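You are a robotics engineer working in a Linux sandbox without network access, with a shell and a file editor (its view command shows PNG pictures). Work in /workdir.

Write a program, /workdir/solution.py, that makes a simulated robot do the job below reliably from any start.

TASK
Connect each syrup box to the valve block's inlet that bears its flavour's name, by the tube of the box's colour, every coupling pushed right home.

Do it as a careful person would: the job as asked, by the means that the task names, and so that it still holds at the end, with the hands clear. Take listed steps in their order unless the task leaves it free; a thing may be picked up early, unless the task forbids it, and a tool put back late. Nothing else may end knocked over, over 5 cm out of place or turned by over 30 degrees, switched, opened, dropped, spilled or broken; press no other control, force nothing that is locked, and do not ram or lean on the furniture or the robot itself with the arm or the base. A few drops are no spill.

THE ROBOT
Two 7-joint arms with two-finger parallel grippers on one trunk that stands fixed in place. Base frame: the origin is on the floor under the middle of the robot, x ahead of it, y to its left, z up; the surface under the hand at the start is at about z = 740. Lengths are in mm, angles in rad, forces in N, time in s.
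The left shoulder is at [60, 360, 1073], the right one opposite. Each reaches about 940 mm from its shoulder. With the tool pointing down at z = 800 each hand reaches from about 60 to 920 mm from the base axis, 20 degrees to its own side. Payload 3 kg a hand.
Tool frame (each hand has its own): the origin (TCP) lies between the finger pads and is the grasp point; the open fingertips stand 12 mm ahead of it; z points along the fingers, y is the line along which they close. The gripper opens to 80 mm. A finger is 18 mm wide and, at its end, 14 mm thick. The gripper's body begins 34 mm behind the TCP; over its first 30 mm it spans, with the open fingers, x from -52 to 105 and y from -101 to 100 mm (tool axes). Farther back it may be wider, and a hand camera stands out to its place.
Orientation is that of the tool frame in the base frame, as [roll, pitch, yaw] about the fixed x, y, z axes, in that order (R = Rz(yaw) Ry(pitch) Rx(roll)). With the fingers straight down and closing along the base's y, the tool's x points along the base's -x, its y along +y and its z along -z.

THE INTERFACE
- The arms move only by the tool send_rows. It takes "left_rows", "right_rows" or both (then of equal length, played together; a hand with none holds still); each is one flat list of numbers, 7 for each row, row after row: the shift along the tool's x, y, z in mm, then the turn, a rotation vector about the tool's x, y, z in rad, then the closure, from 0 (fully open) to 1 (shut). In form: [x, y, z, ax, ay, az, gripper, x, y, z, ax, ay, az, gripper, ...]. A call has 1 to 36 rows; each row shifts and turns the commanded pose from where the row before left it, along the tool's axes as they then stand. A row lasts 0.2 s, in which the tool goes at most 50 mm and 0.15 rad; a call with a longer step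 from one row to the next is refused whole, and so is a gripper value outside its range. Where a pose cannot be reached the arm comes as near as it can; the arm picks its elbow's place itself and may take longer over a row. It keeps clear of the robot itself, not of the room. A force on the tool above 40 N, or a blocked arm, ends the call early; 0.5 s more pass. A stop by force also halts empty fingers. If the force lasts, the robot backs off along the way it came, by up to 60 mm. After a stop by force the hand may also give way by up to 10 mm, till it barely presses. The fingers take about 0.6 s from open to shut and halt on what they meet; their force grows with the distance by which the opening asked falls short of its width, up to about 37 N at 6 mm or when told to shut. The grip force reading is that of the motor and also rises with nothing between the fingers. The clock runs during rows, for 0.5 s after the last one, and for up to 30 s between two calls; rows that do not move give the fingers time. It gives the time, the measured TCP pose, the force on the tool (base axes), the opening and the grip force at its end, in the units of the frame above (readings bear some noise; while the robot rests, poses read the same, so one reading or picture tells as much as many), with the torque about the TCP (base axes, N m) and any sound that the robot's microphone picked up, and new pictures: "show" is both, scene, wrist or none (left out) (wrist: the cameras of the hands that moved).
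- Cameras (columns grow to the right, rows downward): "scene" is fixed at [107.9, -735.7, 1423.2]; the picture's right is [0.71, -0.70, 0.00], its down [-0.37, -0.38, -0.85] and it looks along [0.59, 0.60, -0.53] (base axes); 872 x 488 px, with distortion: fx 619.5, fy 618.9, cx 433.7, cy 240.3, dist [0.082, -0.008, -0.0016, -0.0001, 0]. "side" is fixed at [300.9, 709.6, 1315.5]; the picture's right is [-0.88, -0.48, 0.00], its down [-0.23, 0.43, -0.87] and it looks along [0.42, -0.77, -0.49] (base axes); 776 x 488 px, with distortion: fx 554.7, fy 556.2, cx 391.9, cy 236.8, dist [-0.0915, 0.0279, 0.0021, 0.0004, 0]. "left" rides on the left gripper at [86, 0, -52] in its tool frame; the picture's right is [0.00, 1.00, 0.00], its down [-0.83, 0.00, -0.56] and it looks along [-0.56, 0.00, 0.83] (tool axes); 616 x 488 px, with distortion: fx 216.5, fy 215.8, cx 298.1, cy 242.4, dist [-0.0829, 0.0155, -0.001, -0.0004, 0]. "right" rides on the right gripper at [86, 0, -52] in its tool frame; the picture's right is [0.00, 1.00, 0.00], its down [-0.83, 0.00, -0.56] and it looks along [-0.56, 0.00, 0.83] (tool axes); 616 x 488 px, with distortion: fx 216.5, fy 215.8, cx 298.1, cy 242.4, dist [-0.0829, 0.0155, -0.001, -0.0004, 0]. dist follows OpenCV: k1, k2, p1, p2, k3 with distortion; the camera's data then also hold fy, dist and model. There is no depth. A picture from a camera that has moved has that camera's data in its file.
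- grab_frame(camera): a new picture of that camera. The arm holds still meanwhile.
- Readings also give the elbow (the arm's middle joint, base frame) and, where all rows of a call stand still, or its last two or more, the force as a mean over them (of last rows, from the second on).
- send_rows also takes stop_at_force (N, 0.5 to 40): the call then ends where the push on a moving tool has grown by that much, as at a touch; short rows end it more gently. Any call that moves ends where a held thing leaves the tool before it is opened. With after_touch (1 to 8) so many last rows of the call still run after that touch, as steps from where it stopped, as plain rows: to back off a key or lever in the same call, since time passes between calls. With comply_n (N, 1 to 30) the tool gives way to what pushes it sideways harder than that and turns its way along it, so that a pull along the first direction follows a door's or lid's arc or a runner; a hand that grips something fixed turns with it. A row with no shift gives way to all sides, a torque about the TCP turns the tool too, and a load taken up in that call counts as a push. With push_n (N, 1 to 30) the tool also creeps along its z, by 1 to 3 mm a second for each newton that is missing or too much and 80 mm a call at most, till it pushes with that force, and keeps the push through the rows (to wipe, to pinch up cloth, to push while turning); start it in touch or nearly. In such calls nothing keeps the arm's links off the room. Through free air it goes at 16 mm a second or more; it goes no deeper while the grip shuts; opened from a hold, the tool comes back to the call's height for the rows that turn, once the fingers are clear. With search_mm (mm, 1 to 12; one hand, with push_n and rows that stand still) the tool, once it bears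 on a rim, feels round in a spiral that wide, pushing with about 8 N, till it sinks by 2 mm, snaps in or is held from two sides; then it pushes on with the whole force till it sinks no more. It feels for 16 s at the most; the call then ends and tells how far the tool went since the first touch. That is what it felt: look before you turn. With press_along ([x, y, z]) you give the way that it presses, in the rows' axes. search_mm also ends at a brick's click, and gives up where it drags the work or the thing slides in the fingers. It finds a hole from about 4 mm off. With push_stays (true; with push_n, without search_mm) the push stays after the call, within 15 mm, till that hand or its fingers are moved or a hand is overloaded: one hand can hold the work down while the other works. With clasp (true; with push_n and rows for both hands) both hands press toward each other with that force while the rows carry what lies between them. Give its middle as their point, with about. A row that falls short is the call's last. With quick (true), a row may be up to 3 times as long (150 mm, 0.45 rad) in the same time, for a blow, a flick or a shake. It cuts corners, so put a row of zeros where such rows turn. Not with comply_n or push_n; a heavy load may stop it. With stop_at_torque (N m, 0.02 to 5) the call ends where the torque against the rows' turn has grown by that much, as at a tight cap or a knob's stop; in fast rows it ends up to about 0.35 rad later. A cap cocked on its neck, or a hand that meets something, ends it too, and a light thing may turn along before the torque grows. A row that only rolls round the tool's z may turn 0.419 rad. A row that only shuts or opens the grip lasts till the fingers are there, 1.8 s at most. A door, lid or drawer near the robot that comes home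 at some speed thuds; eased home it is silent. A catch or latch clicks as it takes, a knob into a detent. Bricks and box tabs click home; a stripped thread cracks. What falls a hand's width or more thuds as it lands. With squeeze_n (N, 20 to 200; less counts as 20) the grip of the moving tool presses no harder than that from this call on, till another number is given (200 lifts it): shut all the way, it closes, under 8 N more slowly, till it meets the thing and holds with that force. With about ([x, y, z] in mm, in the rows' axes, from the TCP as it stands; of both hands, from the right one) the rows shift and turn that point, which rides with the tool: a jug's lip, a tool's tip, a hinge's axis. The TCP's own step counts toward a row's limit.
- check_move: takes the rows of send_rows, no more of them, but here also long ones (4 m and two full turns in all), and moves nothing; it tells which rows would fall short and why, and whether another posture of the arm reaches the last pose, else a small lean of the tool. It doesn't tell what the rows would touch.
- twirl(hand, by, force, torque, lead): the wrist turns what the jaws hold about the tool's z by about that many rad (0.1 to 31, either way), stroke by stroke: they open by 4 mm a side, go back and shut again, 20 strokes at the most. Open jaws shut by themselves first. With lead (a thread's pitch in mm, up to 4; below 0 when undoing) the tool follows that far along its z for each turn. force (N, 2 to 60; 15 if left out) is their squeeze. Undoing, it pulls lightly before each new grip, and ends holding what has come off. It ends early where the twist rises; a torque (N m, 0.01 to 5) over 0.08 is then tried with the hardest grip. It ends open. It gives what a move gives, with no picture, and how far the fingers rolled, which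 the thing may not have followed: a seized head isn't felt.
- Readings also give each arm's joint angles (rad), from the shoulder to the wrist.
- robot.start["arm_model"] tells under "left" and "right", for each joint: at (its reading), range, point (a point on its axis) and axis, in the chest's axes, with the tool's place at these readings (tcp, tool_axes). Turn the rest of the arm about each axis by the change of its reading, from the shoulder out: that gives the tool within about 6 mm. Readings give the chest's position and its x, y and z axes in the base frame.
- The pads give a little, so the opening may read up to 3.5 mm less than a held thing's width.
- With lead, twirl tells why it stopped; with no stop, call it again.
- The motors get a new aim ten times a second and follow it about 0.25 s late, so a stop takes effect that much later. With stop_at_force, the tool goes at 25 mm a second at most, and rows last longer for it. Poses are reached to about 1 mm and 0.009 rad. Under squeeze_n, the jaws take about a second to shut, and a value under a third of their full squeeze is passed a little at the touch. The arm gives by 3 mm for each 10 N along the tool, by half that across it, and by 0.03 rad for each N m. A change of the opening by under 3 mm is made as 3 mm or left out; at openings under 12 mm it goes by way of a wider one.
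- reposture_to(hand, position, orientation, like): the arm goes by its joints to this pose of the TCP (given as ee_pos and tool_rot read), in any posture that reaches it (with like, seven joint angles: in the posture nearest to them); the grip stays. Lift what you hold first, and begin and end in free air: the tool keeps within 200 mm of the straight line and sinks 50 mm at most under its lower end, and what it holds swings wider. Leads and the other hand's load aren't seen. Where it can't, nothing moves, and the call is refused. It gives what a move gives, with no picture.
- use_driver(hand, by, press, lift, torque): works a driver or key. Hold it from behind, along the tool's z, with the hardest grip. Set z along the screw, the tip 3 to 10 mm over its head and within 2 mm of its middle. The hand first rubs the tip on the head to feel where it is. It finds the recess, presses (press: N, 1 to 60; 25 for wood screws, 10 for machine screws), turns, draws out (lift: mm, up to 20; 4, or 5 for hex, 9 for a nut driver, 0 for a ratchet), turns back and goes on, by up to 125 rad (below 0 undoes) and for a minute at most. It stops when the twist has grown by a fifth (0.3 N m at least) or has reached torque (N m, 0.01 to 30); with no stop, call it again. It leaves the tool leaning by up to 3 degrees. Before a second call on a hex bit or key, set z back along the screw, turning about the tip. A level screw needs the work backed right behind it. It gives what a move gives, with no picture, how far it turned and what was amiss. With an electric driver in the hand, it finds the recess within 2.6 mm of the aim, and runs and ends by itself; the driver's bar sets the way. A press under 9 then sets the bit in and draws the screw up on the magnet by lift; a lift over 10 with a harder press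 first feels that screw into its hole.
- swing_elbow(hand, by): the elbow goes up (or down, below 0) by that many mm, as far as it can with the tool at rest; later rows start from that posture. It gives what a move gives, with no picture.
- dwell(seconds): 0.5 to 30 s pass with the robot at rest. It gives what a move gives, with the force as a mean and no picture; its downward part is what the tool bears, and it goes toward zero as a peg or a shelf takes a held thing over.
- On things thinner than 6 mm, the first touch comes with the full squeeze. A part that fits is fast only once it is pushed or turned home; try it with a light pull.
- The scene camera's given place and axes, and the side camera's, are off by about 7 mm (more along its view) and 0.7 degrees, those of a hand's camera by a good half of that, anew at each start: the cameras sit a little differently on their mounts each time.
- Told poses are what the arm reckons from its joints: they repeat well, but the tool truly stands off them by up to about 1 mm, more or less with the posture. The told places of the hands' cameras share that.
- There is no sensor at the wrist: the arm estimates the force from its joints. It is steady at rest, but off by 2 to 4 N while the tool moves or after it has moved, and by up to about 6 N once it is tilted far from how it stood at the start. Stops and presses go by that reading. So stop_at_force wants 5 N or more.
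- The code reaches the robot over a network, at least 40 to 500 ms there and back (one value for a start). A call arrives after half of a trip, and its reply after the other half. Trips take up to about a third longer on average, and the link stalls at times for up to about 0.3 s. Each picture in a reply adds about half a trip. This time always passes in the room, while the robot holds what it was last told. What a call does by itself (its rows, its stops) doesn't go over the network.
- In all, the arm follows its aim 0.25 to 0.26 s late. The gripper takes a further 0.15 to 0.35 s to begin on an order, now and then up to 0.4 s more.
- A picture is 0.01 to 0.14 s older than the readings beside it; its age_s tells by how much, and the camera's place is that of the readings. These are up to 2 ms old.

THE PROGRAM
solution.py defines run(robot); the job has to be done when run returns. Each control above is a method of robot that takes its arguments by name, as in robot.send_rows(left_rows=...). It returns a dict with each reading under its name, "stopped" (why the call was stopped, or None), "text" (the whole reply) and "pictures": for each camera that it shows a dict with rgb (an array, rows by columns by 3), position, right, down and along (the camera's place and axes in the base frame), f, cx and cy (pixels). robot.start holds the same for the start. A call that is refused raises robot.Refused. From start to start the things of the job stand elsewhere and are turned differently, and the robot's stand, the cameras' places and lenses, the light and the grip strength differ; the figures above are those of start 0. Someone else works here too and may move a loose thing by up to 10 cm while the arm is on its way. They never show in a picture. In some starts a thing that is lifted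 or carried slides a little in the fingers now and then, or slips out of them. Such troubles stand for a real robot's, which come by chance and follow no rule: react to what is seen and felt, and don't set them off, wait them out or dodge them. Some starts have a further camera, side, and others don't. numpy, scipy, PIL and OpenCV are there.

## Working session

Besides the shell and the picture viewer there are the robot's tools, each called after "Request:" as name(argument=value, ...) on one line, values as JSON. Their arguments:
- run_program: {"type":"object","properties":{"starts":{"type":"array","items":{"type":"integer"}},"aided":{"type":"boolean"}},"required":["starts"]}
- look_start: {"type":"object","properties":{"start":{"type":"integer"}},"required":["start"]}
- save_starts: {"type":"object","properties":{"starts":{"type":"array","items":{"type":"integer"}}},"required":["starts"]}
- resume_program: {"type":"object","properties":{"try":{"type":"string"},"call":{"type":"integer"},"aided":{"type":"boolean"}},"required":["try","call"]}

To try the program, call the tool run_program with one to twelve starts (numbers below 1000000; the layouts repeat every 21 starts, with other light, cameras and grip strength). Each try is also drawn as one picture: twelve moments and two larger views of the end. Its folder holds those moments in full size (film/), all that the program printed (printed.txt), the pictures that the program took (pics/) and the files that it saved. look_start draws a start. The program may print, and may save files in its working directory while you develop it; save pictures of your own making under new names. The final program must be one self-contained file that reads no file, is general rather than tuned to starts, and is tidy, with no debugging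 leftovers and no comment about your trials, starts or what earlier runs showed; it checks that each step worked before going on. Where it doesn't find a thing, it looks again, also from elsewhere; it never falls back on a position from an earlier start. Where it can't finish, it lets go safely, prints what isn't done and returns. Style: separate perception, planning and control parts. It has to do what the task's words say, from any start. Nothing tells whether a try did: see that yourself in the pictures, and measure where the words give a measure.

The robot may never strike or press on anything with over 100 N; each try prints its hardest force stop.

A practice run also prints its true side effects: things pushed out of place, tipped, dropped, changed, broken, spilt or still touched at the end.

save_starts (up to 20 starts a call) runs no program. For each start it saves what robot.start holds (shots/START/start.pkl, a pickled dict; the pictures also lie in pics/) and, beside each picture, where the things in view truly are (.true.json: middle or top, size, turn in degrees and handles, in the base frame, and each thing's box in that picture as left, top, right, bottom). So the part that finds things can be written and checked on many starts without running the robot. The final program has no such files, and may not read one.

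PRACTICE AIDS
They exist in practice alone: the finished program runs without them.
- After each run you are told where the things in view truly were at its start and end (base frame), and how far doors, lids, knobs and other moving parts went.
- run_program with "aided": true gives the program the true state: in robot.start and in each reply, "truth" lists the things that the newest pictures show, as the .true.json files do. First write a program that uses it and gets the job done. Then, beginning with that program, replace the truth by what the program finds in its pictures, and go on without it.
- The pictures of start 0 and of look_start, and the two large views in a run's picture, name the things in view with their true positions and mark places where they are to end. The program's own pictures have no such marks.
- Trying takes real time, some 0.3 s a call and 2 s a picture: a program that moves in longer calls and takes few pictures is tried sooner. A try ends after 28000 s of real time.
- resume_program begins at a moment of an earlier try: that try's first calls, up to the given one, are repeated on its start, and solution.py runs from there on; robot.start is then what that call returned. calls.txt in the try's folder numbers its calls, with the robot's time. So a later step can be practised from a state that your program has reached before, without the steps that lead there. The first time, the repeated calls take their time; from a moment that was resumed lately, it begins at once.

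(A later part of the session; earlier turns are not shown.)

```bash
cd /workdir; cat src/h_arm.py src/i_eyes.py
```

```text
# ---------------------------------------------------------------------------------------------
# Control: one arm
# ---------------------------------------------------------------------------------------------

class Mishap(Exception):
    """A step did not work; the job looks again and goes on from what it finds."""


class Arm:
    def __init__(self, robot, hand, mounts):
        self.robot, self.hand, self.mounts = robot, hand, mounts
        self.side, self.reply, self.closure = SIDE[hand], robot.start, 1.0
        self.grip = None            # the kind of grip with which the fingers hold something
        self.tip = None             # the held coupling's tip in the tool frame
        self.way_down = None        # the pose in which what is held can be let go

    def reading(self, name):
        return np.asarray(self.reply[f"{self.hand}_{name}"], float)

    @property
    def pose(self):
        return self.reading("ee_pos"), Rotation.from_euler("xyz", self.reading("tool_rot")).as_matrix()

    @property
    def force(self):
        return self.reading("ft_force")

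    @property
    def width(self):
        return float(self.reading("gripper_width"))

    def rows(self, way, step, turn):
        rows, here = [], self.pose
        for goal in way:
            if np.linalg.norm(goal[0] - here[0]) < 0.01 and np.allclose(goal[1], here[1], atol=1e-4):
                continue
            for pose in between(here, goal, step, turn):
                rows.append([*here[1].T @ (pose[0] - here[0]),
                             *Rotation.from_matrix(here[1].T @ pose[1]).as_rotvec(), self.closure])
                here = pose
        return rows

    def send(self, rows, show="none", **options):
        """Plays rows, in as many calls as they need. Gives why they were stopped, or None."""
        for first in range(0, len(rows), 36):
            flat = [float(value) for row in rows[first:first + 36] for value in row]
            self.reply = self.robot.send_rows(**{f"{self.hand}_rows": flat}, **options,
                                              show=show if first + 36 >= len(rows) else "none")
            if self.reply["stopped"]:
                break
        return self.reply["stopped"]

    def still(self, count):
        return [[0.0] * 6 + [self.closure]] * count

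    def move(self, way, step=40.0, turn=0.12, rest=0, **options):
        return self.send(self.rows(way, step, turn) + self.still(rest) or self.still(1), **options)

    def travel(self, way, step=40.0, turn=0.12, **options):
        """A move through free air, which has to end where it should with what it holds."""
        stopped = self.move(way, step, turn, **options)
        self.check_hold()
        if stopped:
            raise Mishap(f"the {self.hand} arm was stopped: {stopped}")
        if np.linalg.norm(self.pose[0] - way[-1][0]) > 25:
            raise Mishap(f"the {self.hand} arm fell short")

    def check_hold(self):
        if self.grip and self.width < 0.7 * self.grip.widths[0]:
            self.grip = None
            raise Mishap("the tube slipped out of the fingers")

    def draw(self, goal):
        """A slow move that drags a tube. Where the tube catches, it eases off and tries from aside."""
        for aside in ([-20, 0, 15], [-30, 0, 40], [15, 0, 30], [-45, 0, 60]):
            back = unit(self.pose[0] - goal[0] + 1e-6)
            stopped = self.move([goal], 10.0, 0.05, stop_at_force=10.0)
            self.check_hold()
            if not stopped:
                return
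            print("  the tube caught", self.pose[0].round(), self.force)
            self.travel([shifted(self.pose, 20 * back), shifted(self.pose, 20 * back + aside)], 10.0)
        raise Mishap("the tube is caught on something")

    def settle(self, pose, tolerance=0.4):
        for _ in range(3):
            if np.linalg.norm(self.pose[0] - pose[0]) > tolerance or not np.allclose(self.pose[1], pose[1], atol=0.004):
                self.travel([pose], rest=1)

    def reaches(self, way):
        rows = self.rows(way, 2000.0, 1.5)
        reply = self.robot.check_move(**{f"{self.hand}_rows": [float(value) for row in rows for value in row]})
        return "short" not in reply["text"]

    def straighten(self):
        """Brings the arm back to a posture like that of the start, with the tool where it is."""
        like = self.robot.start[f"{self.hand}_joint angles"]
        try:
            self.reply = self.robot.reposture_to(hand=self.hand, like=[float(angle) for angle in like],
                                                 position=self.reading("ee_pos").tolist(),
                                                 orientation=self.reading("tool_rot").tolist())
        except self.robot.Refused as refusal:
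            print(f"the {self.hand} arm keeps its posture: {refusal}")

    @property
    def twist(self):
        """How far the upper arm is rolled away from the plain posture with the elbow on top."""
        return abs(self.reading("joint angles")[2])

    def set_opening(self, opening, **options):
        self.closure = 1 - opening / 80
        self.send(self.still(1), **options)

    def view(self):
        picture = self.reply["pictures"].get(self.hand) or self.robot.grab_frame(camera=self.hand)["pictures"][self.hand]
        return View(picture, self.hand, self.mounts, self.width)

    def look(self, way, step=45.0):
        self.travel(way, step, 0.14, rest=1, show="wrist")
        return self.view()

# ---------------------------------------------------------------------------------------------
# Control: moving about and looking
# ---------------------------------------------------------------------------------------------

class Crew:
    """Both arms, and what they have seen. One arm works at a time while the other is parked."""

    def __init__(self, robot):
        self.mounts = {hand: np.zeros(6) for hand in SIDE}
        self.arms = {side: Arm(robot, hand, self.mounts) for hand, side in SIDE.items()}
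        self.scene = None

    def way_to(self, arm, pose, height=95.0):
        return route(self.scene, arm.pose, pose, height) if self.scene else [raised(arm.pose, pose[0][2]), pose]

    def park(self, arm):
        pose = np.array([500.0, arm.side * 480.0, ROUGH_TABLE_Z + 340]), tool_axes(0.0, 0.0)
        if np.linalg.norm(arm.pose[0] - pose[0]) > 15:
            arm.closure = 1.0
            arm.travel(self.way_to(arm, pose, 230.0), 48.0, 0.14)
        if arm.twist > 0.45:
            arm.straighten()

    def call_on(self, side):
        self.park(self.arms[-side])
        return self.arms[side]

    def look(self, arm, pose):
        return tint(arm.look(self.way_to(arm, pose)), self.scene.palette, self.scene.table_z)

    def survey(self):
        """Finds the boxes, the inlets and which belongs to which, and calibrates the hands' cameras."""
        port_z, views = ROUGH_TABLE_Z + PORT_HEIGHT, []
        for side in (-1, 1):
            arm = self.call_on(side)
            views += [arm.look([pose]) for pose in first_looks(side)]
        for offset in ((0, 0, 0), (-25, 30, 15), (-50, -30, -10)):
            ports = find_ports(views, port_z)
            for side in (1, -1):
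                arm = self.call_on(side)
                poses = survey_looks(ports, side) if ports else first_looks(side)
                views += [arm.look([shifted(pose, offset)]) for pose in poses]
            self.scene = read_scene(views, port_z, self.mounts)
            if self.scene:
                return self.note_ends([tint(view, self.scene.palette, self.scene.table_z) for view in views])
        raise Mishap("the boxes and their inlets were not made out")

    def note_ends(self, views):
        for tube in self.scene.tubes:
            tube.ends = loose_couplings(self.scene, views, tube.colour, self.scene.edges[:0:-1])[:len(tube.open_ports)]

    def scan(self):
        """Looks the whole table over for the couplings that are in their ports and those that are loose."""
        views, (_, left, right) = [], self.scene.edges
        for side, edge in ((1, left), (-1, right)):
            arm = self.call_on(side)
            for i, y in enumerate(np.linspace(edge - side * 70, -side * 30, 5)):
                eye = np.array([self.scene.face_x - 170 - 100 * (i % 2), y, self.scene.table_z + 210])
                views.append(self.look(arm, look_pose(eye, [self.scene.face_x - 150, y, self.scene.table_z])))
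        for tube in self.scene.tubes:
            for port in (tube.box, tube.inlet):
                port.plugged = shows_coupling(views, port, tube.colour)
        self.note_ends(views)

    def inspect(self, arm, end):
        """A close look at the coupling that was at or near a place; None if there is none."""
        if arm.twist > 0.7:
            self.park(arm)
        for _ in range(2):
            poses = close_looks(self.scene, end.centre)
            poses = poses if arm.pose[0][1] > end.centre[1] else poses[::-1]
            views = [self.look(arm, pose) for pose in poses]
            span = end.centre[1] + np.array([-230, 230])
            found = loose_couplings(self.scene, views, end.colour, span)
            if not found:
                return None
            coupling = min(found, key=lambda other: np.linalg.norm(other.centre - end.centre))
            if abs(coupling.centre[1] - end.centre[1]) < 70:
                break
            end = coupling
        grid = self.scene.plan_grid(span, 8.0)
        others = [other for colour in range(len(self.scene.palette))
                  for other in spot_couplings(views, colour, grid, self.scene.clearance(grid) > 0)
                  if np.linalg.norm(other.centre - coupling.centre) > 12 or colour != coupling.colour]
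        return Sight(coupling, views, others)
```

```bash
cd /workdir; cat src/j_hands.py src/k_job.py; cat dev.py; cat solution.py; cat lg.sh; cat last.py
```

```text
# ---------------------------------------------------------------------------------------------
# Control: handling couplings
# ---------------------------------------------------------------------------------------------

class Fitter(Crew):
    def take(self, arm, pose, grip):
        """Goes down to a pose and shuts the fingers. Tells whether they hold a thing of the expected width."""
        arm.closure = 1 - grip.opening / 80
        arm.travel(self.way_to(arm, shifted(pose, 22 * UP), 0.0 if np.linalg.norm(arm.pose[0] - pose[0]) < 80 else 95.0), 30.0, rest=1)
        arm.settle(shifted(pose, 22 * UP), 0.8)
        arm.move([shifted(pose, -grip.press * UP)], 4.0, stop_at_force=12.0, rest=1)
        print("   grip", (arm.pose[0] - pose[0]).round(1), arm.force, end=" ")
        if arm.pose[0][2] < pose[0][2] + 2.8:
            arm.set_opening(0.0, squeeze_n=grip.squeeze)
        print(arm.width)
        if not grip.widths[0] < arm.width < grip.widths[1]:
            self.let_go(arm, grip)
            return False
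        arm.grip, arm.way_down = grip, pose
        return True

    def last_look(self, arm, sight, pose, grip):
        """The coupling as measured with one more look from just above a pose."""
        arm.closure = 1 - grip.opening / 80
        view = self.look(arm, shifted(pose, 65 * UP))
        coupling = fit_coupling(sight.views + [view], sight.coupling)
        alone = coupling and fit_coupling([view, view], coupling)
        if not alone or alone.misfit > 0.25 or np.linalg.norm(coupling.centre - sight.coupling.centre) > 5:
            raise Mishap("the coupling is no longer where it was")
        return rested(self.scene, coupling)

    def let_go(self, arm, grip):
        arm.grip = None
        arm.set_opening(grip.opening)
        arm.travel([shifted(arm.pose, 30 * UP)], 8.0)

    def lower(self, arm, pose):
        """Carries what is held over the other tubes to a place on the table. Tells if it got down there."""
        arm.travel([raised(arm.pose, pose[0][2] + 55)], 10.0)
        arm.draw(shifted(pose, 55 * UP))
        arm.move([shifted(pose, 0.5 * UP)], 5.0, stop_at_force=8.0)
        return arm.pose[0][2] < pose[0][2] + 3

    def move_by_ends(self, arm, sight, place, tight):
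        """Moves a coupling by its end faces, pushing tubes aside with it where the place is tight."""
        for turn, tilt, reach in end_grasps(self.scene, sight.coupling)[:12]:
            pose = end_grasp(sight.coupling, turn, tilt, reach)
            goal = end_grasp(place, np.sign(turn) * np.pi / 2, min(tilt, rad(15)), reach)
            if arm.reaches(self.way_to(arm, pose) + [goal]):
                break
        else:
            return False
        print(f"  moving it to {place.centre[:2].round()} {tight} by {np.degrees([turn, tilt]).round()}")
        coupling = self.last_look(arm, sight, pose, BY_ENDS)
        if not self.take(arm, end_grasp(coupling, turn, tilt, reach), BY_ENDS):
            return False
        if self.lower(arm, goal) and tight:
            arm.travel([shifted(goal, aside * across(place.heading) + UP) for aside in (27, -27, 0)], 8.0)
        self.let_go(arm, BY_ENDS)
        return True

    def move_by_tube(self, arm, sight, place, tried):
        """Moves a coupling roughly to a place by the tube behind it."""
        for spot, turn, tilt in tube_grasps(self.scene, sight, tried)[:12]:
            behind = place.at(-np.linalg.norm(sight.coupling.centre - spot.centre))
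            pose, goal = (tube_grasp(piece, turn, tilt) for piece in (spot, Coupling(spot.colour, behind, place.heading)))
            goal = shifted(goal, 3 * UP - max(8 - self.scene.room(goal), 0) * level(0.0))
            if arm.reaches(self.way_to(arm, pose) + [goal]):
                break
        else:
            return False
        print(f"  hauling it to {place.centre[:2].round()} from {spot.centre.round(1)} {np.degrees([spot.heading, turn, tilt]).round()}")
        tried.append(spot.centre)
        if not self.take(arm, pose, BY_TUBE):
            return False
        self.lower(arm, goal)
        self.let_go(arm, BY_TUBE)
        return True

    def fetch(self, arm, tube, end, side, allowed, take=True):
        """Brings a loose end to an allowed place and, with take, grasps it there to plug it."""
        tried, fumbled = [], False
        for _ in range(7):
            sight = self.inspect(arm, end)
            if sight is None:
                raise Mishap("the coupling is not where it was expected")
            end = tube.note(end, sight.coupling)
            trouble = "the fingers missed it" if fumbled else hindrance(self.scene, sight)
            print(f"  coupling {tube.colour} at {end.centre.round(1)}, heading {np.degrees(end.heading):.0f} pitch {np.degrees(end.pitch):.0f}: {trouble}")
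            if allowed(end.centre) and not take:
                return
            if allowed(end.centre) and not trouble and arm.reaches(self.way_to(arm, plug_grasp(end))):
                end = tube.note(end, self.last_look(arm, sight, plug_grasp(end), BY_SIDES))
                if self.take(arm, plug_grasp(end), BY_SIDES):
                    arm.tip = (end.at(BODY / 2 + NOSE) - arm.pose[0]) @ arm.pose[1] * [1, 0, 1]
                    return
                fumbled = True
                continue
            place, tight = next(free_places(self.scene, sight, side, allowed, tried), (None, False))
            if place is None:
                raise Mishap("there is no place to lay the coupling")
            if self.move_by_ends(arm, sight, place, tight):
                tried.append(place.centre)
                end, fumbled = tube.note(end, place), False
            elif self.move_by_tube(arm, sight, place, tried):
                end, fumbled = tube.note(end, place), False
        raise Mishap("the coupling could not be freed")

    def lift_out(self, arm, side, lane, y):
        """Draws the held tube out along its lane from under all else, till it hangs free."""
        outward = tool_axes(side * np.pi / 2, PLUG_TILT)
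        arm.travel([shifted(arm.pose, 25 * UP)], 10.0)
        for back, height in ((120, 120), (120, 200), (50, 300), (50, 590)):
            arm.draw((np.array([np.clip(lane, self.scene.edges[0] + 70, self.scene.face_x - back), y, self.scene.table_z + height]), outward))

    def lay_out(self, arm, side, port):
        """Sets the hanging end down on the given side of a port, and lays the tube toward the port."""
        x, y, z = self.scene.face_x, port.centre[1], self.scene.table_z
        axes = tool_axes(0.0, PLUG_TILT)
        far = y + side * min(455, side * (self.scene.edges[side] - y) - 60)
        arm.travel([(np.array([x - 50, far, z + 590]), axes)], 15.0, 0.06, rest=8)
        self.spy(1)
        arm.travel([(np.array([x - 50, far, z + 510]), axes), (np.array([x - 80, y + side * 90, z + 135]), axes)], 16.0)
        self.spy(1)
        arm.way_down = plug_grasp(Coupling(0, np.array([x - 140, y + side * 60, z + 14]), -side * rad(60)))

    def spy(self, n):
        pass

    def locate(self, arm, port):
        """Measures a port again, from where the held tube does not hide it."""
        axes = tool_axes(port.heading, PLUG_TILT)
        nearer = np.sign((arm.pose[0] - port.centre) @ across(port.heading))
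        views = []
        for offset in np.array([80, 125, 45, -80]) * nearer:
            place = port.centre - 95 * port.way_in + offset * across(port.heading) + 70 * UP
            if arm.side * place[1] > -165:
                views.append(arm.look(self.way_to(arm, (place, axes), 120.0), 25.0))
                pairs = sightings(views, port)
                if pairs:
                    centre = at_height(*pairs[0], port.centre)
                    print(f"  port off by {(centre - port.centre).round(1)}")
                    if len(pairs) > 1:
                        port.centre = triangulate(pairs, port.centre)[0]
                    if len(pairs) > 1 or np.linalg.norm(centre - port.centre) < 2.5:
                        return
        raise Mishap("the port is not where it was")

    def plug(self, arm, port):
        """Feels the held coupling into a port, pushes it till it snaps, and tries it with a light pull."""
        def pose(depth):
            return port.centre + depth * port.way_in - axes @ arm.tip, axes

        def depth():
            return float((arm.pose[0] - pose(0)[0]) @ port.way_in)

        def pull():
            return float((arm.force - unloaded) @ port.way_in)

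        def nudge(ahead):
            """Goes ahead, giving way a little to what pushes from the side. Tells whether it snapped."""
            aside = arm.force - unloaded - pull() * port.way_in
            arm.send([[*axes.T @ (ahead * port.way_in + 0.1 * aside), 0, 0, 0, 1.0]] + arm.still(2))
            log.append(f"{depth():.1f}/{pull():.0f}{'!' * ('snap' in arm.reply['text'])}")
            return "snap" in arm.reply["text"]

        self.locate(arm, port)
        for roll in (0, 7, 14, 20):
            axes = plug_axes(port, -arm.side * rad(roll))
            if arm.reaches([pose(-30), pose(NOSE + 15)]):
                break
        else:
            raise Mishap("the port is out of reach")
        arm.look([shifted(pose(-45), 25 * UP), pose(-30)], 20.0)
        if arm.move([pose(-7)], 5.0, stop_at_force=12.0, rest=1):
            raise Mishap("the coupling met something before the port")
        arm.settle(pose(-7))
        unloaded = arm.force
        arm.send(arm.still(3), push_n=8.0, search_mm=6.0, press_along=(axes.T @ port.way_in).tolist())
        snapped = "snap" in arm.reply["text"]
        log = [f"roll {roll} found {depth():.1f} off {(arm.pose[0] - pose(depth())[0]).round(1)}"]
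        if depth() > 6.0:
            for push in (4.0, 3.0, 2.5, 2.5, 2.5, 2.5):
                snapped = snapped or pull() > -30 and nudge(push)
            nudge(0.33 * pull() - 3.0)
        print('   ', *log)
        if not (snapped and pull() > 3) and not arm.move([pose(-25)], 3.0, stop_at_force=8.0):
            raise Mishap("the coupling did not take in the port")
        nudge(0.33 * pull() + 3.0)
        nudge(0.33 * pull())
        port.plugged = True
        self.let_go(arm, BY_SIDES)

    def stand_down(self, arm):
        """Puts down what a hand holds, and takes the hand away."""
        try:
            if arm.grip:
                clear = shifted(arm.pose, [min(self.scene.face_x - 85 - arm.pose[0][0], 0), 0, 0])
                arm.move([clear], 5.0, stop_at_force=10.0)
                arm.travel(self.way_to(arm, shifted(arm.way_down, 55 * UP)), 15.0, 0.08)
                self.lower(arm, arm.way_down)
        except Mishap as mishap:
            print(mishap)
        if arm.pose[0][2] < self.scene.table_z + 110 or arm.grip:
            arm.set_opening(arm.grip.opening if arm.grip else max(arm.width, BY_TUBE.opening))
            arm.move([shifted(arm.pose, [-5, 0, 60])], 10.0)
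        arm.grip = None

# ---------------------------------------------------------------------------------------------
# The job
# ---------------------------------------------------------------------------------------------

class Job(Fitter):
    def order(self):
        """First the tube whose inlet is farthest from the arm on its box's side, then from the block outward."""
        first = min(self.scene.tubes, key=lambda tube: tube.side * tube.inlet.centre[1])
        return sorted(self.scene.tubes, key=lambda tube: (tube is not first, abs(tube.box.centre - self.scene.middle)[1]))

    def beyond_loops(self, tubes, side, centre):
        """How far a place is, along the row, from the span between the ports of some tubes."""
        return min((side * (centre[1] - port.centre[1]) for tube in tubes for port in (tube.box, tube.inlet)), default=np.inf)

    def keep_in_reach(self, earlier, later):
        """Draws the outer ends of the later tubes out from where the earlier ones will hang."""
        for tube in later:
            def beyond(centre):
                return self.beyond_loops(earlier, tube.side, centre)
            if tube.ends and len(tube.open_ports) == 2 and beyond(tube.outer_end.centre) < 190:
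                self.fetch(self.call_on(tube.side), tube, tube.outer_end, tube.side, lambda centre: beyond(centre) > 110, take=False)

    def expect_tail(self, tube, port, side):
        centre = np.array([self.scene.face_x - 150, port.centre[1] + side * 420, self.scene.table_z + 8])
        tube.ends = [Coupling(tube.colour, centre, side * np.pi / 2)]

    def plug_first(self, tube, earlier):
        arm = self.call_on(tube.side)
        self.fetch(arm, tube, tube.outer_end, tube.side, lambda centre: self.beyond_loops(earlier, tube.side, centre) > 100)
        if earlier:
            lane = min(tube.ends, key=lambda end: tube.side * end.centre[1]).centre[0]
            short = max(200 - self.beyond_loops(earlier, tube.side, arm.pose[0]), 0)
            self.lift_out(arm, tube.side, lane, arm.pose[0][1] + tube.side * short)
            self.lay_out(arm, tube.side, tube.inlet)
            self.plug(arm, tube.inlet)
            self.expect_tail(tube, tube.inlet, tube.side)
        else:
            arm.travel([shifted(arm.pose, 30 * UP)], 10.0)
            self.plug(arm, tube.box)
            self.expect_tail(tube, tube.box, -tube.side)

    def plug_second(self, tube):
        port = tube.open_ports[0]
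        side = tube.side if port is tube.box else -tube.side
        anchor = tube.inlet if port is tube.box else tube.box
        arm = self.call_on(side)
        self.fetch(arm, tube, tube.ends[0], side, lambda centre: np.linalg.norm(centre - anchor.centre) < 500)
        arm.travel([shifted(arm.pose, 30 * UP)], 10.0)
        self.plug(arm, port)
        tube.ends = []

    def connect(self, tube):
        order = self.order()
        earlier, later = order[:order.index(tube)], order[order.index(tube) + 1:]
        if len(tube.ends) == 0:
            raise Mishap("no loose end of the tube is in sight")
        if len(tube.open_ports) == 2:
            self.keep_in_reach(earlier + [tube], later)
            self.save()
            self.plug_first(tube, earlier)
            self.save()
        self.plug_second(tube)
        self.save()

    def save(self):
        pass

    def work(self):
        """Connects tube after tube. After a mishap, and at the end, it looks at how all things stand."""
        tries = {tube: 0 for tube in self.scene.tubes}
        looked = False
        while True:
            tube = next((tube for tube in self.order() if tube.open_ports and tries[tube] < 4), None)
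            if tube is None and looked:
                return
            looked = False
            try:
                if tube:
                    print("== tube", tube.colour)
                    tries[tube] += 1
                    self.connect(tube)
                    continue
            except Mishap as mishap:
                print("MISHAP", mishap)
                for arm in self.arms.values():
                    self.stand_down(arm)
            self.scan()
            looked = True
import sys,os,pickle,time,traceback,builtins
sys.path.insert(0,'/workdir')
import lib
from lib import *
np.set_printoptions(precision=1,suppress=True,linewidth=200)
class Spy:
    def __init__(s,robot,n=0): s._r=robot; s.n=n; s.start=robot.start; s.t=robot.start['time']; s.Refused=robot.Refused; s.last=robot.start
    def __getattr__(s,k):
        f=getattr(s._r,k)
        def g(*a,**kw):
            s.n+=1; r=f(*a,**kw)
            if 'time' in r and k!='check_move': s.t=r['time']; s.last=r
            if r.get('stopped') and not kw.get('stop_at_force') and not kw.get('search_mm'): print('   STOP',s.n,r['stopped'])
            return r
        return g
KEYS=('grip','tip','way_down','closure')
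def begin(robot,state=None):
    n=0
    if state: st=pickle.load(open(state,'rb')); n=st['n']
    spy=Spy(robot,n); job=Job(spy)
    if state:
        job.mounts.update(st['mounts']); job.scene=st['scene']
        for k,a in job.arms.items():
            if isinstance(st['arms'][k],dict): a.__dict__.update(st['arms'][k])
    log=open('log.txt','a')
    def pr(*a,**k):
        builtins.print(f'[{spy.n} {spy.t:.0f}s]',*a,flush=True,file=log,**k)
        if a and str(a[0]).startswith(('MISHAP','   share')): builtins.print(f'[{spy.n}]',*a)
    lib.print=pr
    job.spy=lambda n: spy.grab_frame(camera='scene')
    def save():
        pickle.dump(dict(n=spy.n,mounts=job.mounts,scene=job.scene,arms={k:{q:getattr(a,q) for q in KEYS} for k,a in job.arms.items()}),open(f'state{spy.n}.pkl','wb')); lib.print('saved')
    return spy,job,save
def truth(spy,word):
    T=spy.grab_frame(camera='scene').get('truth',[])
    print('    T',[t['centre'] for t in T if word in t['name'] and 'coupling' in t['name']])
def steps(job,save,n=5):
    order=job.order()
    for i,tube in enumerate(order[:n]):
        if tube.open_ports: lib.print('== tube',tube.colour)
        if len(tube.open_ports)==2:
            job.keep_in_reach(order[:i+1],order[i+1:]); save()
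            job.plug_first(tube,order[:i]); save()
        if tube.open_ports:
            job.plug_second(tube); save()
import sys; sys.path.insert(0,'/workdir')
from dev import *
def run(robot):
    spy,job,save=begin(robot)
    job.save=save
    job.survey(); save()
    lib.print(job.scene.middle,job.scene.edges,[len(t.ends) for t in job.scene.tubes])
    job.work()
    for arm in job.arms.values(): job.park(arm)
    print('OPEN',[len(t.open_ports) for t in job.scene.tubes])
#!/bin/bash
# lg.sh RUN [from] [to]
python3 - "$@" <<'PY'
import sys,re
a=int(sys.argv[2]) if len(sys.argv)>2 else 0; b=int(sys.argv[3]) if len(sys.argv)>3 else 10**6
for l in open(f'/workdir/runs/{sys.argv[1]}/log.txt'):
    m=re.match(r'\[(\d+) (\d+)s\]',l)
    if m and a<=int(m[1])<=b:
        l=re.sub(r'(?<=.)\[\d+ \d+s\]','',l); l=re.sub(r' \d+s\]',']',l,1); l=re.sub(r' +',' ',l).replace('[ ','[').replace('coupling ','c').replace('heading','h').replace('pitch','p').replace('it is too ','').replace('there is no room for the','no room').replace('moving it to','->').replace('. ',' ').replace('.]',']')
        print(l.rstrip()[:150])
PY
# last.py RUN n_pics n_film [scale]
from sheet import sheet
import glob,os,sys
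D='runs/'+sys.argv[1]; a,b=int(sys.argv[2]),int(sys.argv[3]); sc=float(sys.argv[4]) if len(sys.argv)>4 else 1.0
fs=sorted(glob.glob(D+'/pics/*.png'),key=lambda f:int(os.path.basename(f).split('_')[0]))
fs=fs[len(fs)-a:]; fl=sorted(glob.glob(D+'/film/*.png')); fl=fl[len(fl)-b:]
sheet(fs+fl,'view/a.jpg',2 if sc>0.8 else 3,sc,[os.path.basename(f) for f in fs+fl])
```

```bash
cd /workdir; cat src/c_ports.py src/d_labels.py
```

```text
# ---------------------------------------------------------------------------------------------
# Perception: the ports of the boxes and of the valve block
# ---------------------------------------------------------------------------------------------

@dataclass(eq=False)
class Port:
    centre: np.ndarray          # the middle of the hole, on the face
    on_box: bool
    heading: float = 0.0        # the way in which a coupling goes in
    plugged: bool = False

    @property
    def way_in(self):
        return level(self.heading)


def circle(radii, count, heading=0.0):
    """Offsets on an upright face, as an array of angles by radii by 3."""
    angles = np.arange(count) * 2 * np.pi / count
    spokes = np.cos(angles)[:, None] * across(heading) + np.sin(angles)[:, None] * UP
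    return spokes[:, None, :] * np.asarray(radii, float)[None, :, None]


def spot_discs(view, port_z, x_range, y_range):
    """Rough places of dark discs of a port's size, at a port's height, in one view."""
    xs, ys = np.arange(*x_range, 2.0), np.arange(*y_range, 2.0)
    grid = np.stack([*np.meshgrid(xs, ys, indexing="ij"), np.full((len(xs), len(ys)), port_z)], -1)
    points = grid[:, :, None, None, :] + circle([8.0, 10.5, 20.5], 12)
    shades = view.sample(points, grey(view.rgb))
    contrast = np.sort(shades[..., 2] - shades[..., :2].max(-1), axis=-1)
    score = np.where(view.sees(points[..., 2, :]).all(-1), contrast[..., 1], 0.0)
    score = ndimage.gaussian_filter(score, 1.0)
    peaks = (score == ndimage.maximum_filter(score, (21, 13))) & (score > 0.06)
    return list(grid[peaks])


def fit_disc(view, guess, heading, on_box):
    """The pixel of a port's middle, from the outline of its ring or disc; None if not there."""
    radius = RING_RADIUS if on_box else INLET_RADIUS
    count, centre = 48, np.array(guess, float)
    angles = np.arange(count) * 2 * np.pi / count
    model = np.column_stack([np.cos(angles), np.sin(angles), np.ones(count),
                             np.cos(2 * angles), np.sin(2 * angles)])
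    for reach in (5.0, 4.0, 3.0, 3.0):
        radii = radius + np.arange(-reach, reach + 0.1, 0.25)
        points = centre + circle(radii, count, heading)
        shades = np.log(view.sample(points) + 8.0)
        slope = ndimage.gaussian_filter1d(shades, 2.5, axis=1, order=1, mode="nearest")
        slope = slope[np.arange(count), :, shades.min(1).argmin(-1)] if on_box else slope.mean(-1)
        best = slope.argmax(1)
        near = np.abs(np.arange(len(radii)) - best[:, None]) <= 4
        weight = np.maximum(slope - 0.5 * slope.max(1, keepdims=True), 0) * near + 1e-12
        edge = (weight * radii).sum(1) / weight.sum(1)
        usable = view.sees(points[:, -1]) & (slope.max(1) > 0.004)
        if usable.mean() < 0.8:
            return None
        trust = usable.astype(float)
        for _ in range(5):
            fit = np.linalg.lstsq(model * trust[:, None], edge * trust, rcond=None)[0]
            miss = edge - model @ fit
            trust = usable / np.sqrt(1 + (miss / 0.4) ** 2)
        centre = centre + fit[0] * across(heading) + fit[1] * UP
    round_enough = (usable & (np.abs(miss) < 0.6)).mean() > 0.72 and np.hypot(*fit[3:]) < 2.5
    if not round_enough or abs(fit[2] - radius) > 0.14 * radius or np.hypot(*fit[:2]) > 0.5:
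        return None
    return view.project(centre), centre


def is_ringed(view, centre):
    """Whether a disc is more coloured toward its rim, as a box's port is."""
    inner, rim = np.log(np.median(view.sample(centre + circle([8.5, 15.3], 24)), axis=0) + 8.0)
    return np.ptp(rim - inner) > 0.35


def find_ports(views, port_z):
    """Rough ports from all views, from left to right."""
    groups = []
    for view in views:
        eye = view.pose()[0]
        for spot in spot_discs(view, port_z, (eye[0] + 100, eye[0] + 350), (eye[1] - 250, eye[1] + 250)):
            on_box = bool(is_ringed(view, spot))
            found = fit_disc(view, spot, 0.0, on_box)
            if found is None:
                continue
            place = eye + (found[1] - eye) * (port_z - eye[2]) / (found[1][2] - eye[2])
            for kind, places in groups:
                if kind == on_box and (np.abs(places[0] - place)[:2] < (35, 40 if on_box else 20)).all():
                    places.append(place)
                    break
            else:
                groups.append((on_box, [place]))
    ports = [Port(np.median(places, axis=0), kind) for kind, places in groups]
    return sorted(ports, key=lambda port: -port.centre[1])


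def sightings(views, port):
    """The (view, pixel) pairs in which a port is found near where it is expected."""
    pairs = []
    for view in views:
        if unit(port.centre - view.pose()[0]) @ port.way_in > 0.45 and view.distance(port.centre) < 400:
            found = fit_disc(view, port.centre, port.heading, port.on_box)
            if found is not None:
                pairs.append((view, found[0]))
    return pairs


def settle_ports(views, ports):
    """The ports that three views or more show, each of them once, from left to right."""
    kept = []
    for count, port in sorted(((len(sightings(views, port)), port) for port in ports), key=lambda pair: -pair[0]):
        if count > 2 and all(np.linalg.norm(port.centre - other.centre) > 30 for other in kept):
            kept.append(port)
    return sorted(kept, key=lambda port: -port.centre[1])


def calibrate(views, ports, mounts):
    """Adjusts the cameras' mount errors and the ports' places together. Gives the pixel error.

    The unknowns are six for each mount, three for each port, and three for each view's own shift.
    """
    hands = sorted(mounts)
    seen = [(view, pixel, np.r_[6 * hands.index(view.hand) + np.arange(6), 12 + 3 * i + np.arange(3),
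                                12 + 3 * (len(ports) + views.index(view)) + np.arange(3)])
            for i, port in enumerate(ports) for view, pixel in sightings(views, port)]
    expected = np.r_[np.zeros(12), np.ravel([port.centre for port in ports]), np.zeros(3 * len(views))]
    spread = np.r_[[4, 4, 4, 0.008, 0.008, 0.008] * 2, [30] * 3 * len(ports), [0.35] * 3 * len(views)]
    heights = np.eye(len(expected))[14:12 + 3 * len(ports):3]
    evenness = (heights - heights.mean(0)) / 0.3
    x = np.r_[np.ravel([mounts[hand] for hand in hands]), expected[12:]]
    for tolerance in (20.0, 4.0, 1.5, 0.8, 0.5, 0.4, 0.4):
        rows, misses, errors = [np.diag(1 / spread), evenness], [(x - expected) / spread, evenness @ x], []
        for view, pixel, index in seen:
            nudges = 1e-3 * spread[index]
            trials = np.array([view.project(t[6:9] - t[9:], t[:6]) for t in [x[index], *(x[index] + np.diag(nudges))]])
            errors.append(np.linalg.norm(trials[0] - pixel))
            weight = 5.0 / np.sqrt(1 + (errors[-1] / tolerance) ** 4)
            rows.append(np.zeros((2, len(x))))
            rows[-1][:, index] = weight * (trials[1:] - trials[0]).T / nudges
            misses.append(weight * (trials[0] - pixel))
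        x = x - spread * np.linalg.lstsq(np.vstack(rows) * spread, np.concatenate(misses), rcond=None)[0]
    for i, hand in enumerate(hands):
        mounts[hand] = x[6 * i:6 * i + 6]
    for i, port in enumerate(ports):
        port.centre = x[12 + 3 * i:15 + 3 * i]
    return float(np.median(errors)) if errors else np.inf


def triangulate(pairs, guess):
    """The point that fits (view, pixel) pairs, and its largest miss in pixels."""
    fit = least_squares(lambda point: np.concatenate([view.project(point) - pixel for view, pixel in pairs]), guess)
    return fit.x, float(np.abs(fit.fun).max())


def at_height(view, pixel, guess):
    """The point at the height of guess that a pixel shows."""
    fit = least_squares(lambda xy: view.project([*xy, guess[2]]) - pixel, guess[:2])
    return np.array([*fit.x, guess[2]])


def facing_views(views, port, least):
    return [view for view in views if view.distance(port.centre) < 380
            and unit(port.centre - view.pose()[0]) @ port.way_in > least]


def face_heading(views, port):
    """The heading of a box's front: the one at which its print looks alike from all views."""
    views = facing_views(views, port, 0.4)
    shades = [grey(view.rgb) for view in views]

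    def likeness(heading, step):
        grid = face_grid(port.centre, heading, np.arange(-48.0, 49, step), np.arange(20.0, 144, step))
        prints = np.array([view.sample(grid, shade) for view, shade in zip(views, shades)])
        prints = ndimage.gaussian_filter(prints, (0, 1, 1)) - ndimage.gaussian_filter(prints, (0, 4, 4))
        masks = np.array([ndimage.minimum_filter(view.sees(grid), 7).ravel() for view in views], float)
        prints = prints.reshape(masks.shape) * masks
        power = prints ** 2 @ masks.T
        return np.triu(masks @ masks.T * (prints @ prints.T) / np.sqrt(power * power.T + 1e-9), 1).sum()

    best = port.heading
    for span, turn, step in ((44, 4.0, 2.0), (3, 0.5, 1.0)):
        best = max(best + rad(np.arange(-span, span + 0.1, turn)), key=lambda heading: likeness(heading, step))
    return float(best)


def line_up(inlets):
    """Gives the inlets the heading of the face in which they stand side by side."""
    places = np.array([inlet.centre for inlet in inlets])
    slope = np.polyfit(places[:, 1], places[:, 0], 1)[0]
    for inlet in inlets:
        inlet.heading = -float(np.arctan(slope))

# ---------------------------------------------------------------------------------------------
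# Perception: colours, names and the table's edges
# ---------------------------------------------------------------------------------------------

def chroma(rgb):
    """Colour without brightness, as a complex number whose angle is the hue."""
    red, green, blue = np.moveaxis(np.log(rgb + 12.0), -1, 0)
    return (red - green) / np.sqrt(2) + 1j * (red + green - 2 * blue) / np.sqrt(6)


def box_colour(views, port):
    """The colour of the ring round a box's port, against the box's white."""
    nearest = sorted((view for view, _ in sightings(views, port)), key=lambda view: view.distance(port.centre))
    ring, white = np.mean([chroma(np.median(view.sample(port.centre + circle([15.3, 22.0], 24, port.heading)), axis=0))
                           for view in nearest[:3]], axis=0)
    return ring - white


def name_image(view, port):
    """The name over a port, cut to its ink and brought to one size, and its width over its height."""
    half, low, high = (46.0, 83.5, 115.5) if port.on_box else (20.5, 19.0, 41.0)
    grid = face_grid(port.centre, port.heading, np.linspace(-half, half, 200), np.linspace(low, high, 80))
    if not view.sees(grid).all():
        return None
    ink = view.sample(grid, grey(view.rgb))
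    ink = np.abs(ink - np.median(np.r_[ink[:3], ink[-3:]]))
    ink = np.clip(ink / np.percentile(ink, 92), 0, 1)
    rows = np.flatnonzero(ink.mean(1) > 0.55 * np.percentile(ink.mean(1), 75))
    columns = np.flatnonzero(ink[rows[0]:rows[-1] + 1].max(0) > 0.6)
    if len(columns) < 40:
        return None
    word = cv2.resize(ink[rows[0]:rows[-1] + 1, columns[0]:columns[-1] + 1], (96, 32), interpolation=cv2.INTER_AREA)
    shape = (np.ptp(columns) * 2 * half / 200) / (np.ptp(rows) * (high - low) / 80)
    return cv2.GaussianBlur(word, (0, 0), 1.8 if port.on_box else 0.8), shape


def match_names(views, boxes, inlets):
    """For each box the inlet with its name, and by how much that beats the next best pairing."""
    def images(port):
        nearest = sorted(facing_views(views, port, 0.7), key=lambda view: view.distance(port.centre))
        return [image for image in (name_image(view, port) for view in nearest) if image is not None][:4]

    def likeness(on_box, on_inlet):
        overlap = cv2.matchTemplate(on_box[0], on_inlet[0][2:-2, 3:-3], cv2.TM_CCOEFF_NORMED).max()
        return overlap - 0.5 * abs(np.log(on_box[1] / on_inlet[1]))

    inlet_images = [images(inlet) for inlet in inlets]
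    table = np.array([[max((likeness(a, b) for a in box_images for b in candidates), default=0.0)
                       for candidates in inlet_images] for box_images in map(images, boxes)])
    rows, columns = linear_sum_assignment(table, maximize=True)
    rivals = []
    for row, column in zip(rows, columns):
        barred = table.copy()
        barred[row, column] = -10
        rivals.append(barred[linear_sum_assignment(barred, maximize=True)].sum())
    return [inlets[column] for column in columns], table[rows, columns].sum() - max(rivals)


def find_edge(views, start, outward, span, sweep):
    """How far from start the table ends: the first long straight step in colour that the views agree on."""
    steps = np.arange(*span, 2.0)
    grid = start + steps[:, None, None] * outward + np.linspace(*sweep, 40)[:, None] * np.cross(UP, outward)
    strengths = []
    for view in views:
        shades = ndimage.median_filter(np.log(view.sample(grid) + 12.0), (15, 1, 1))
        jump = np.linalg.norm(np.median(np.roll(shades, 3, 0) - np.roll(shades, -3, 0), axis=1), axis=-1)
        usable = ndimage.minimum_filter1d(view.sees(grid).mean(1) > 0.7, 7, mode="constant")
        strengths.append(np.where(usable, jump, np.nan))
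    strength = np.array([np.median(column[~np.isnan(column)]) if (~np.isnan(column)).sum() > 1 else 0.0
                         for column in np.transpose(strengths)])
    if strength.max() < 0.12:
        return None
    first = np.argmax(strength > max(0.12, 0.45 * strength.max()))
    return float(steps[first + strength[first:first + 6].argmax()])
```

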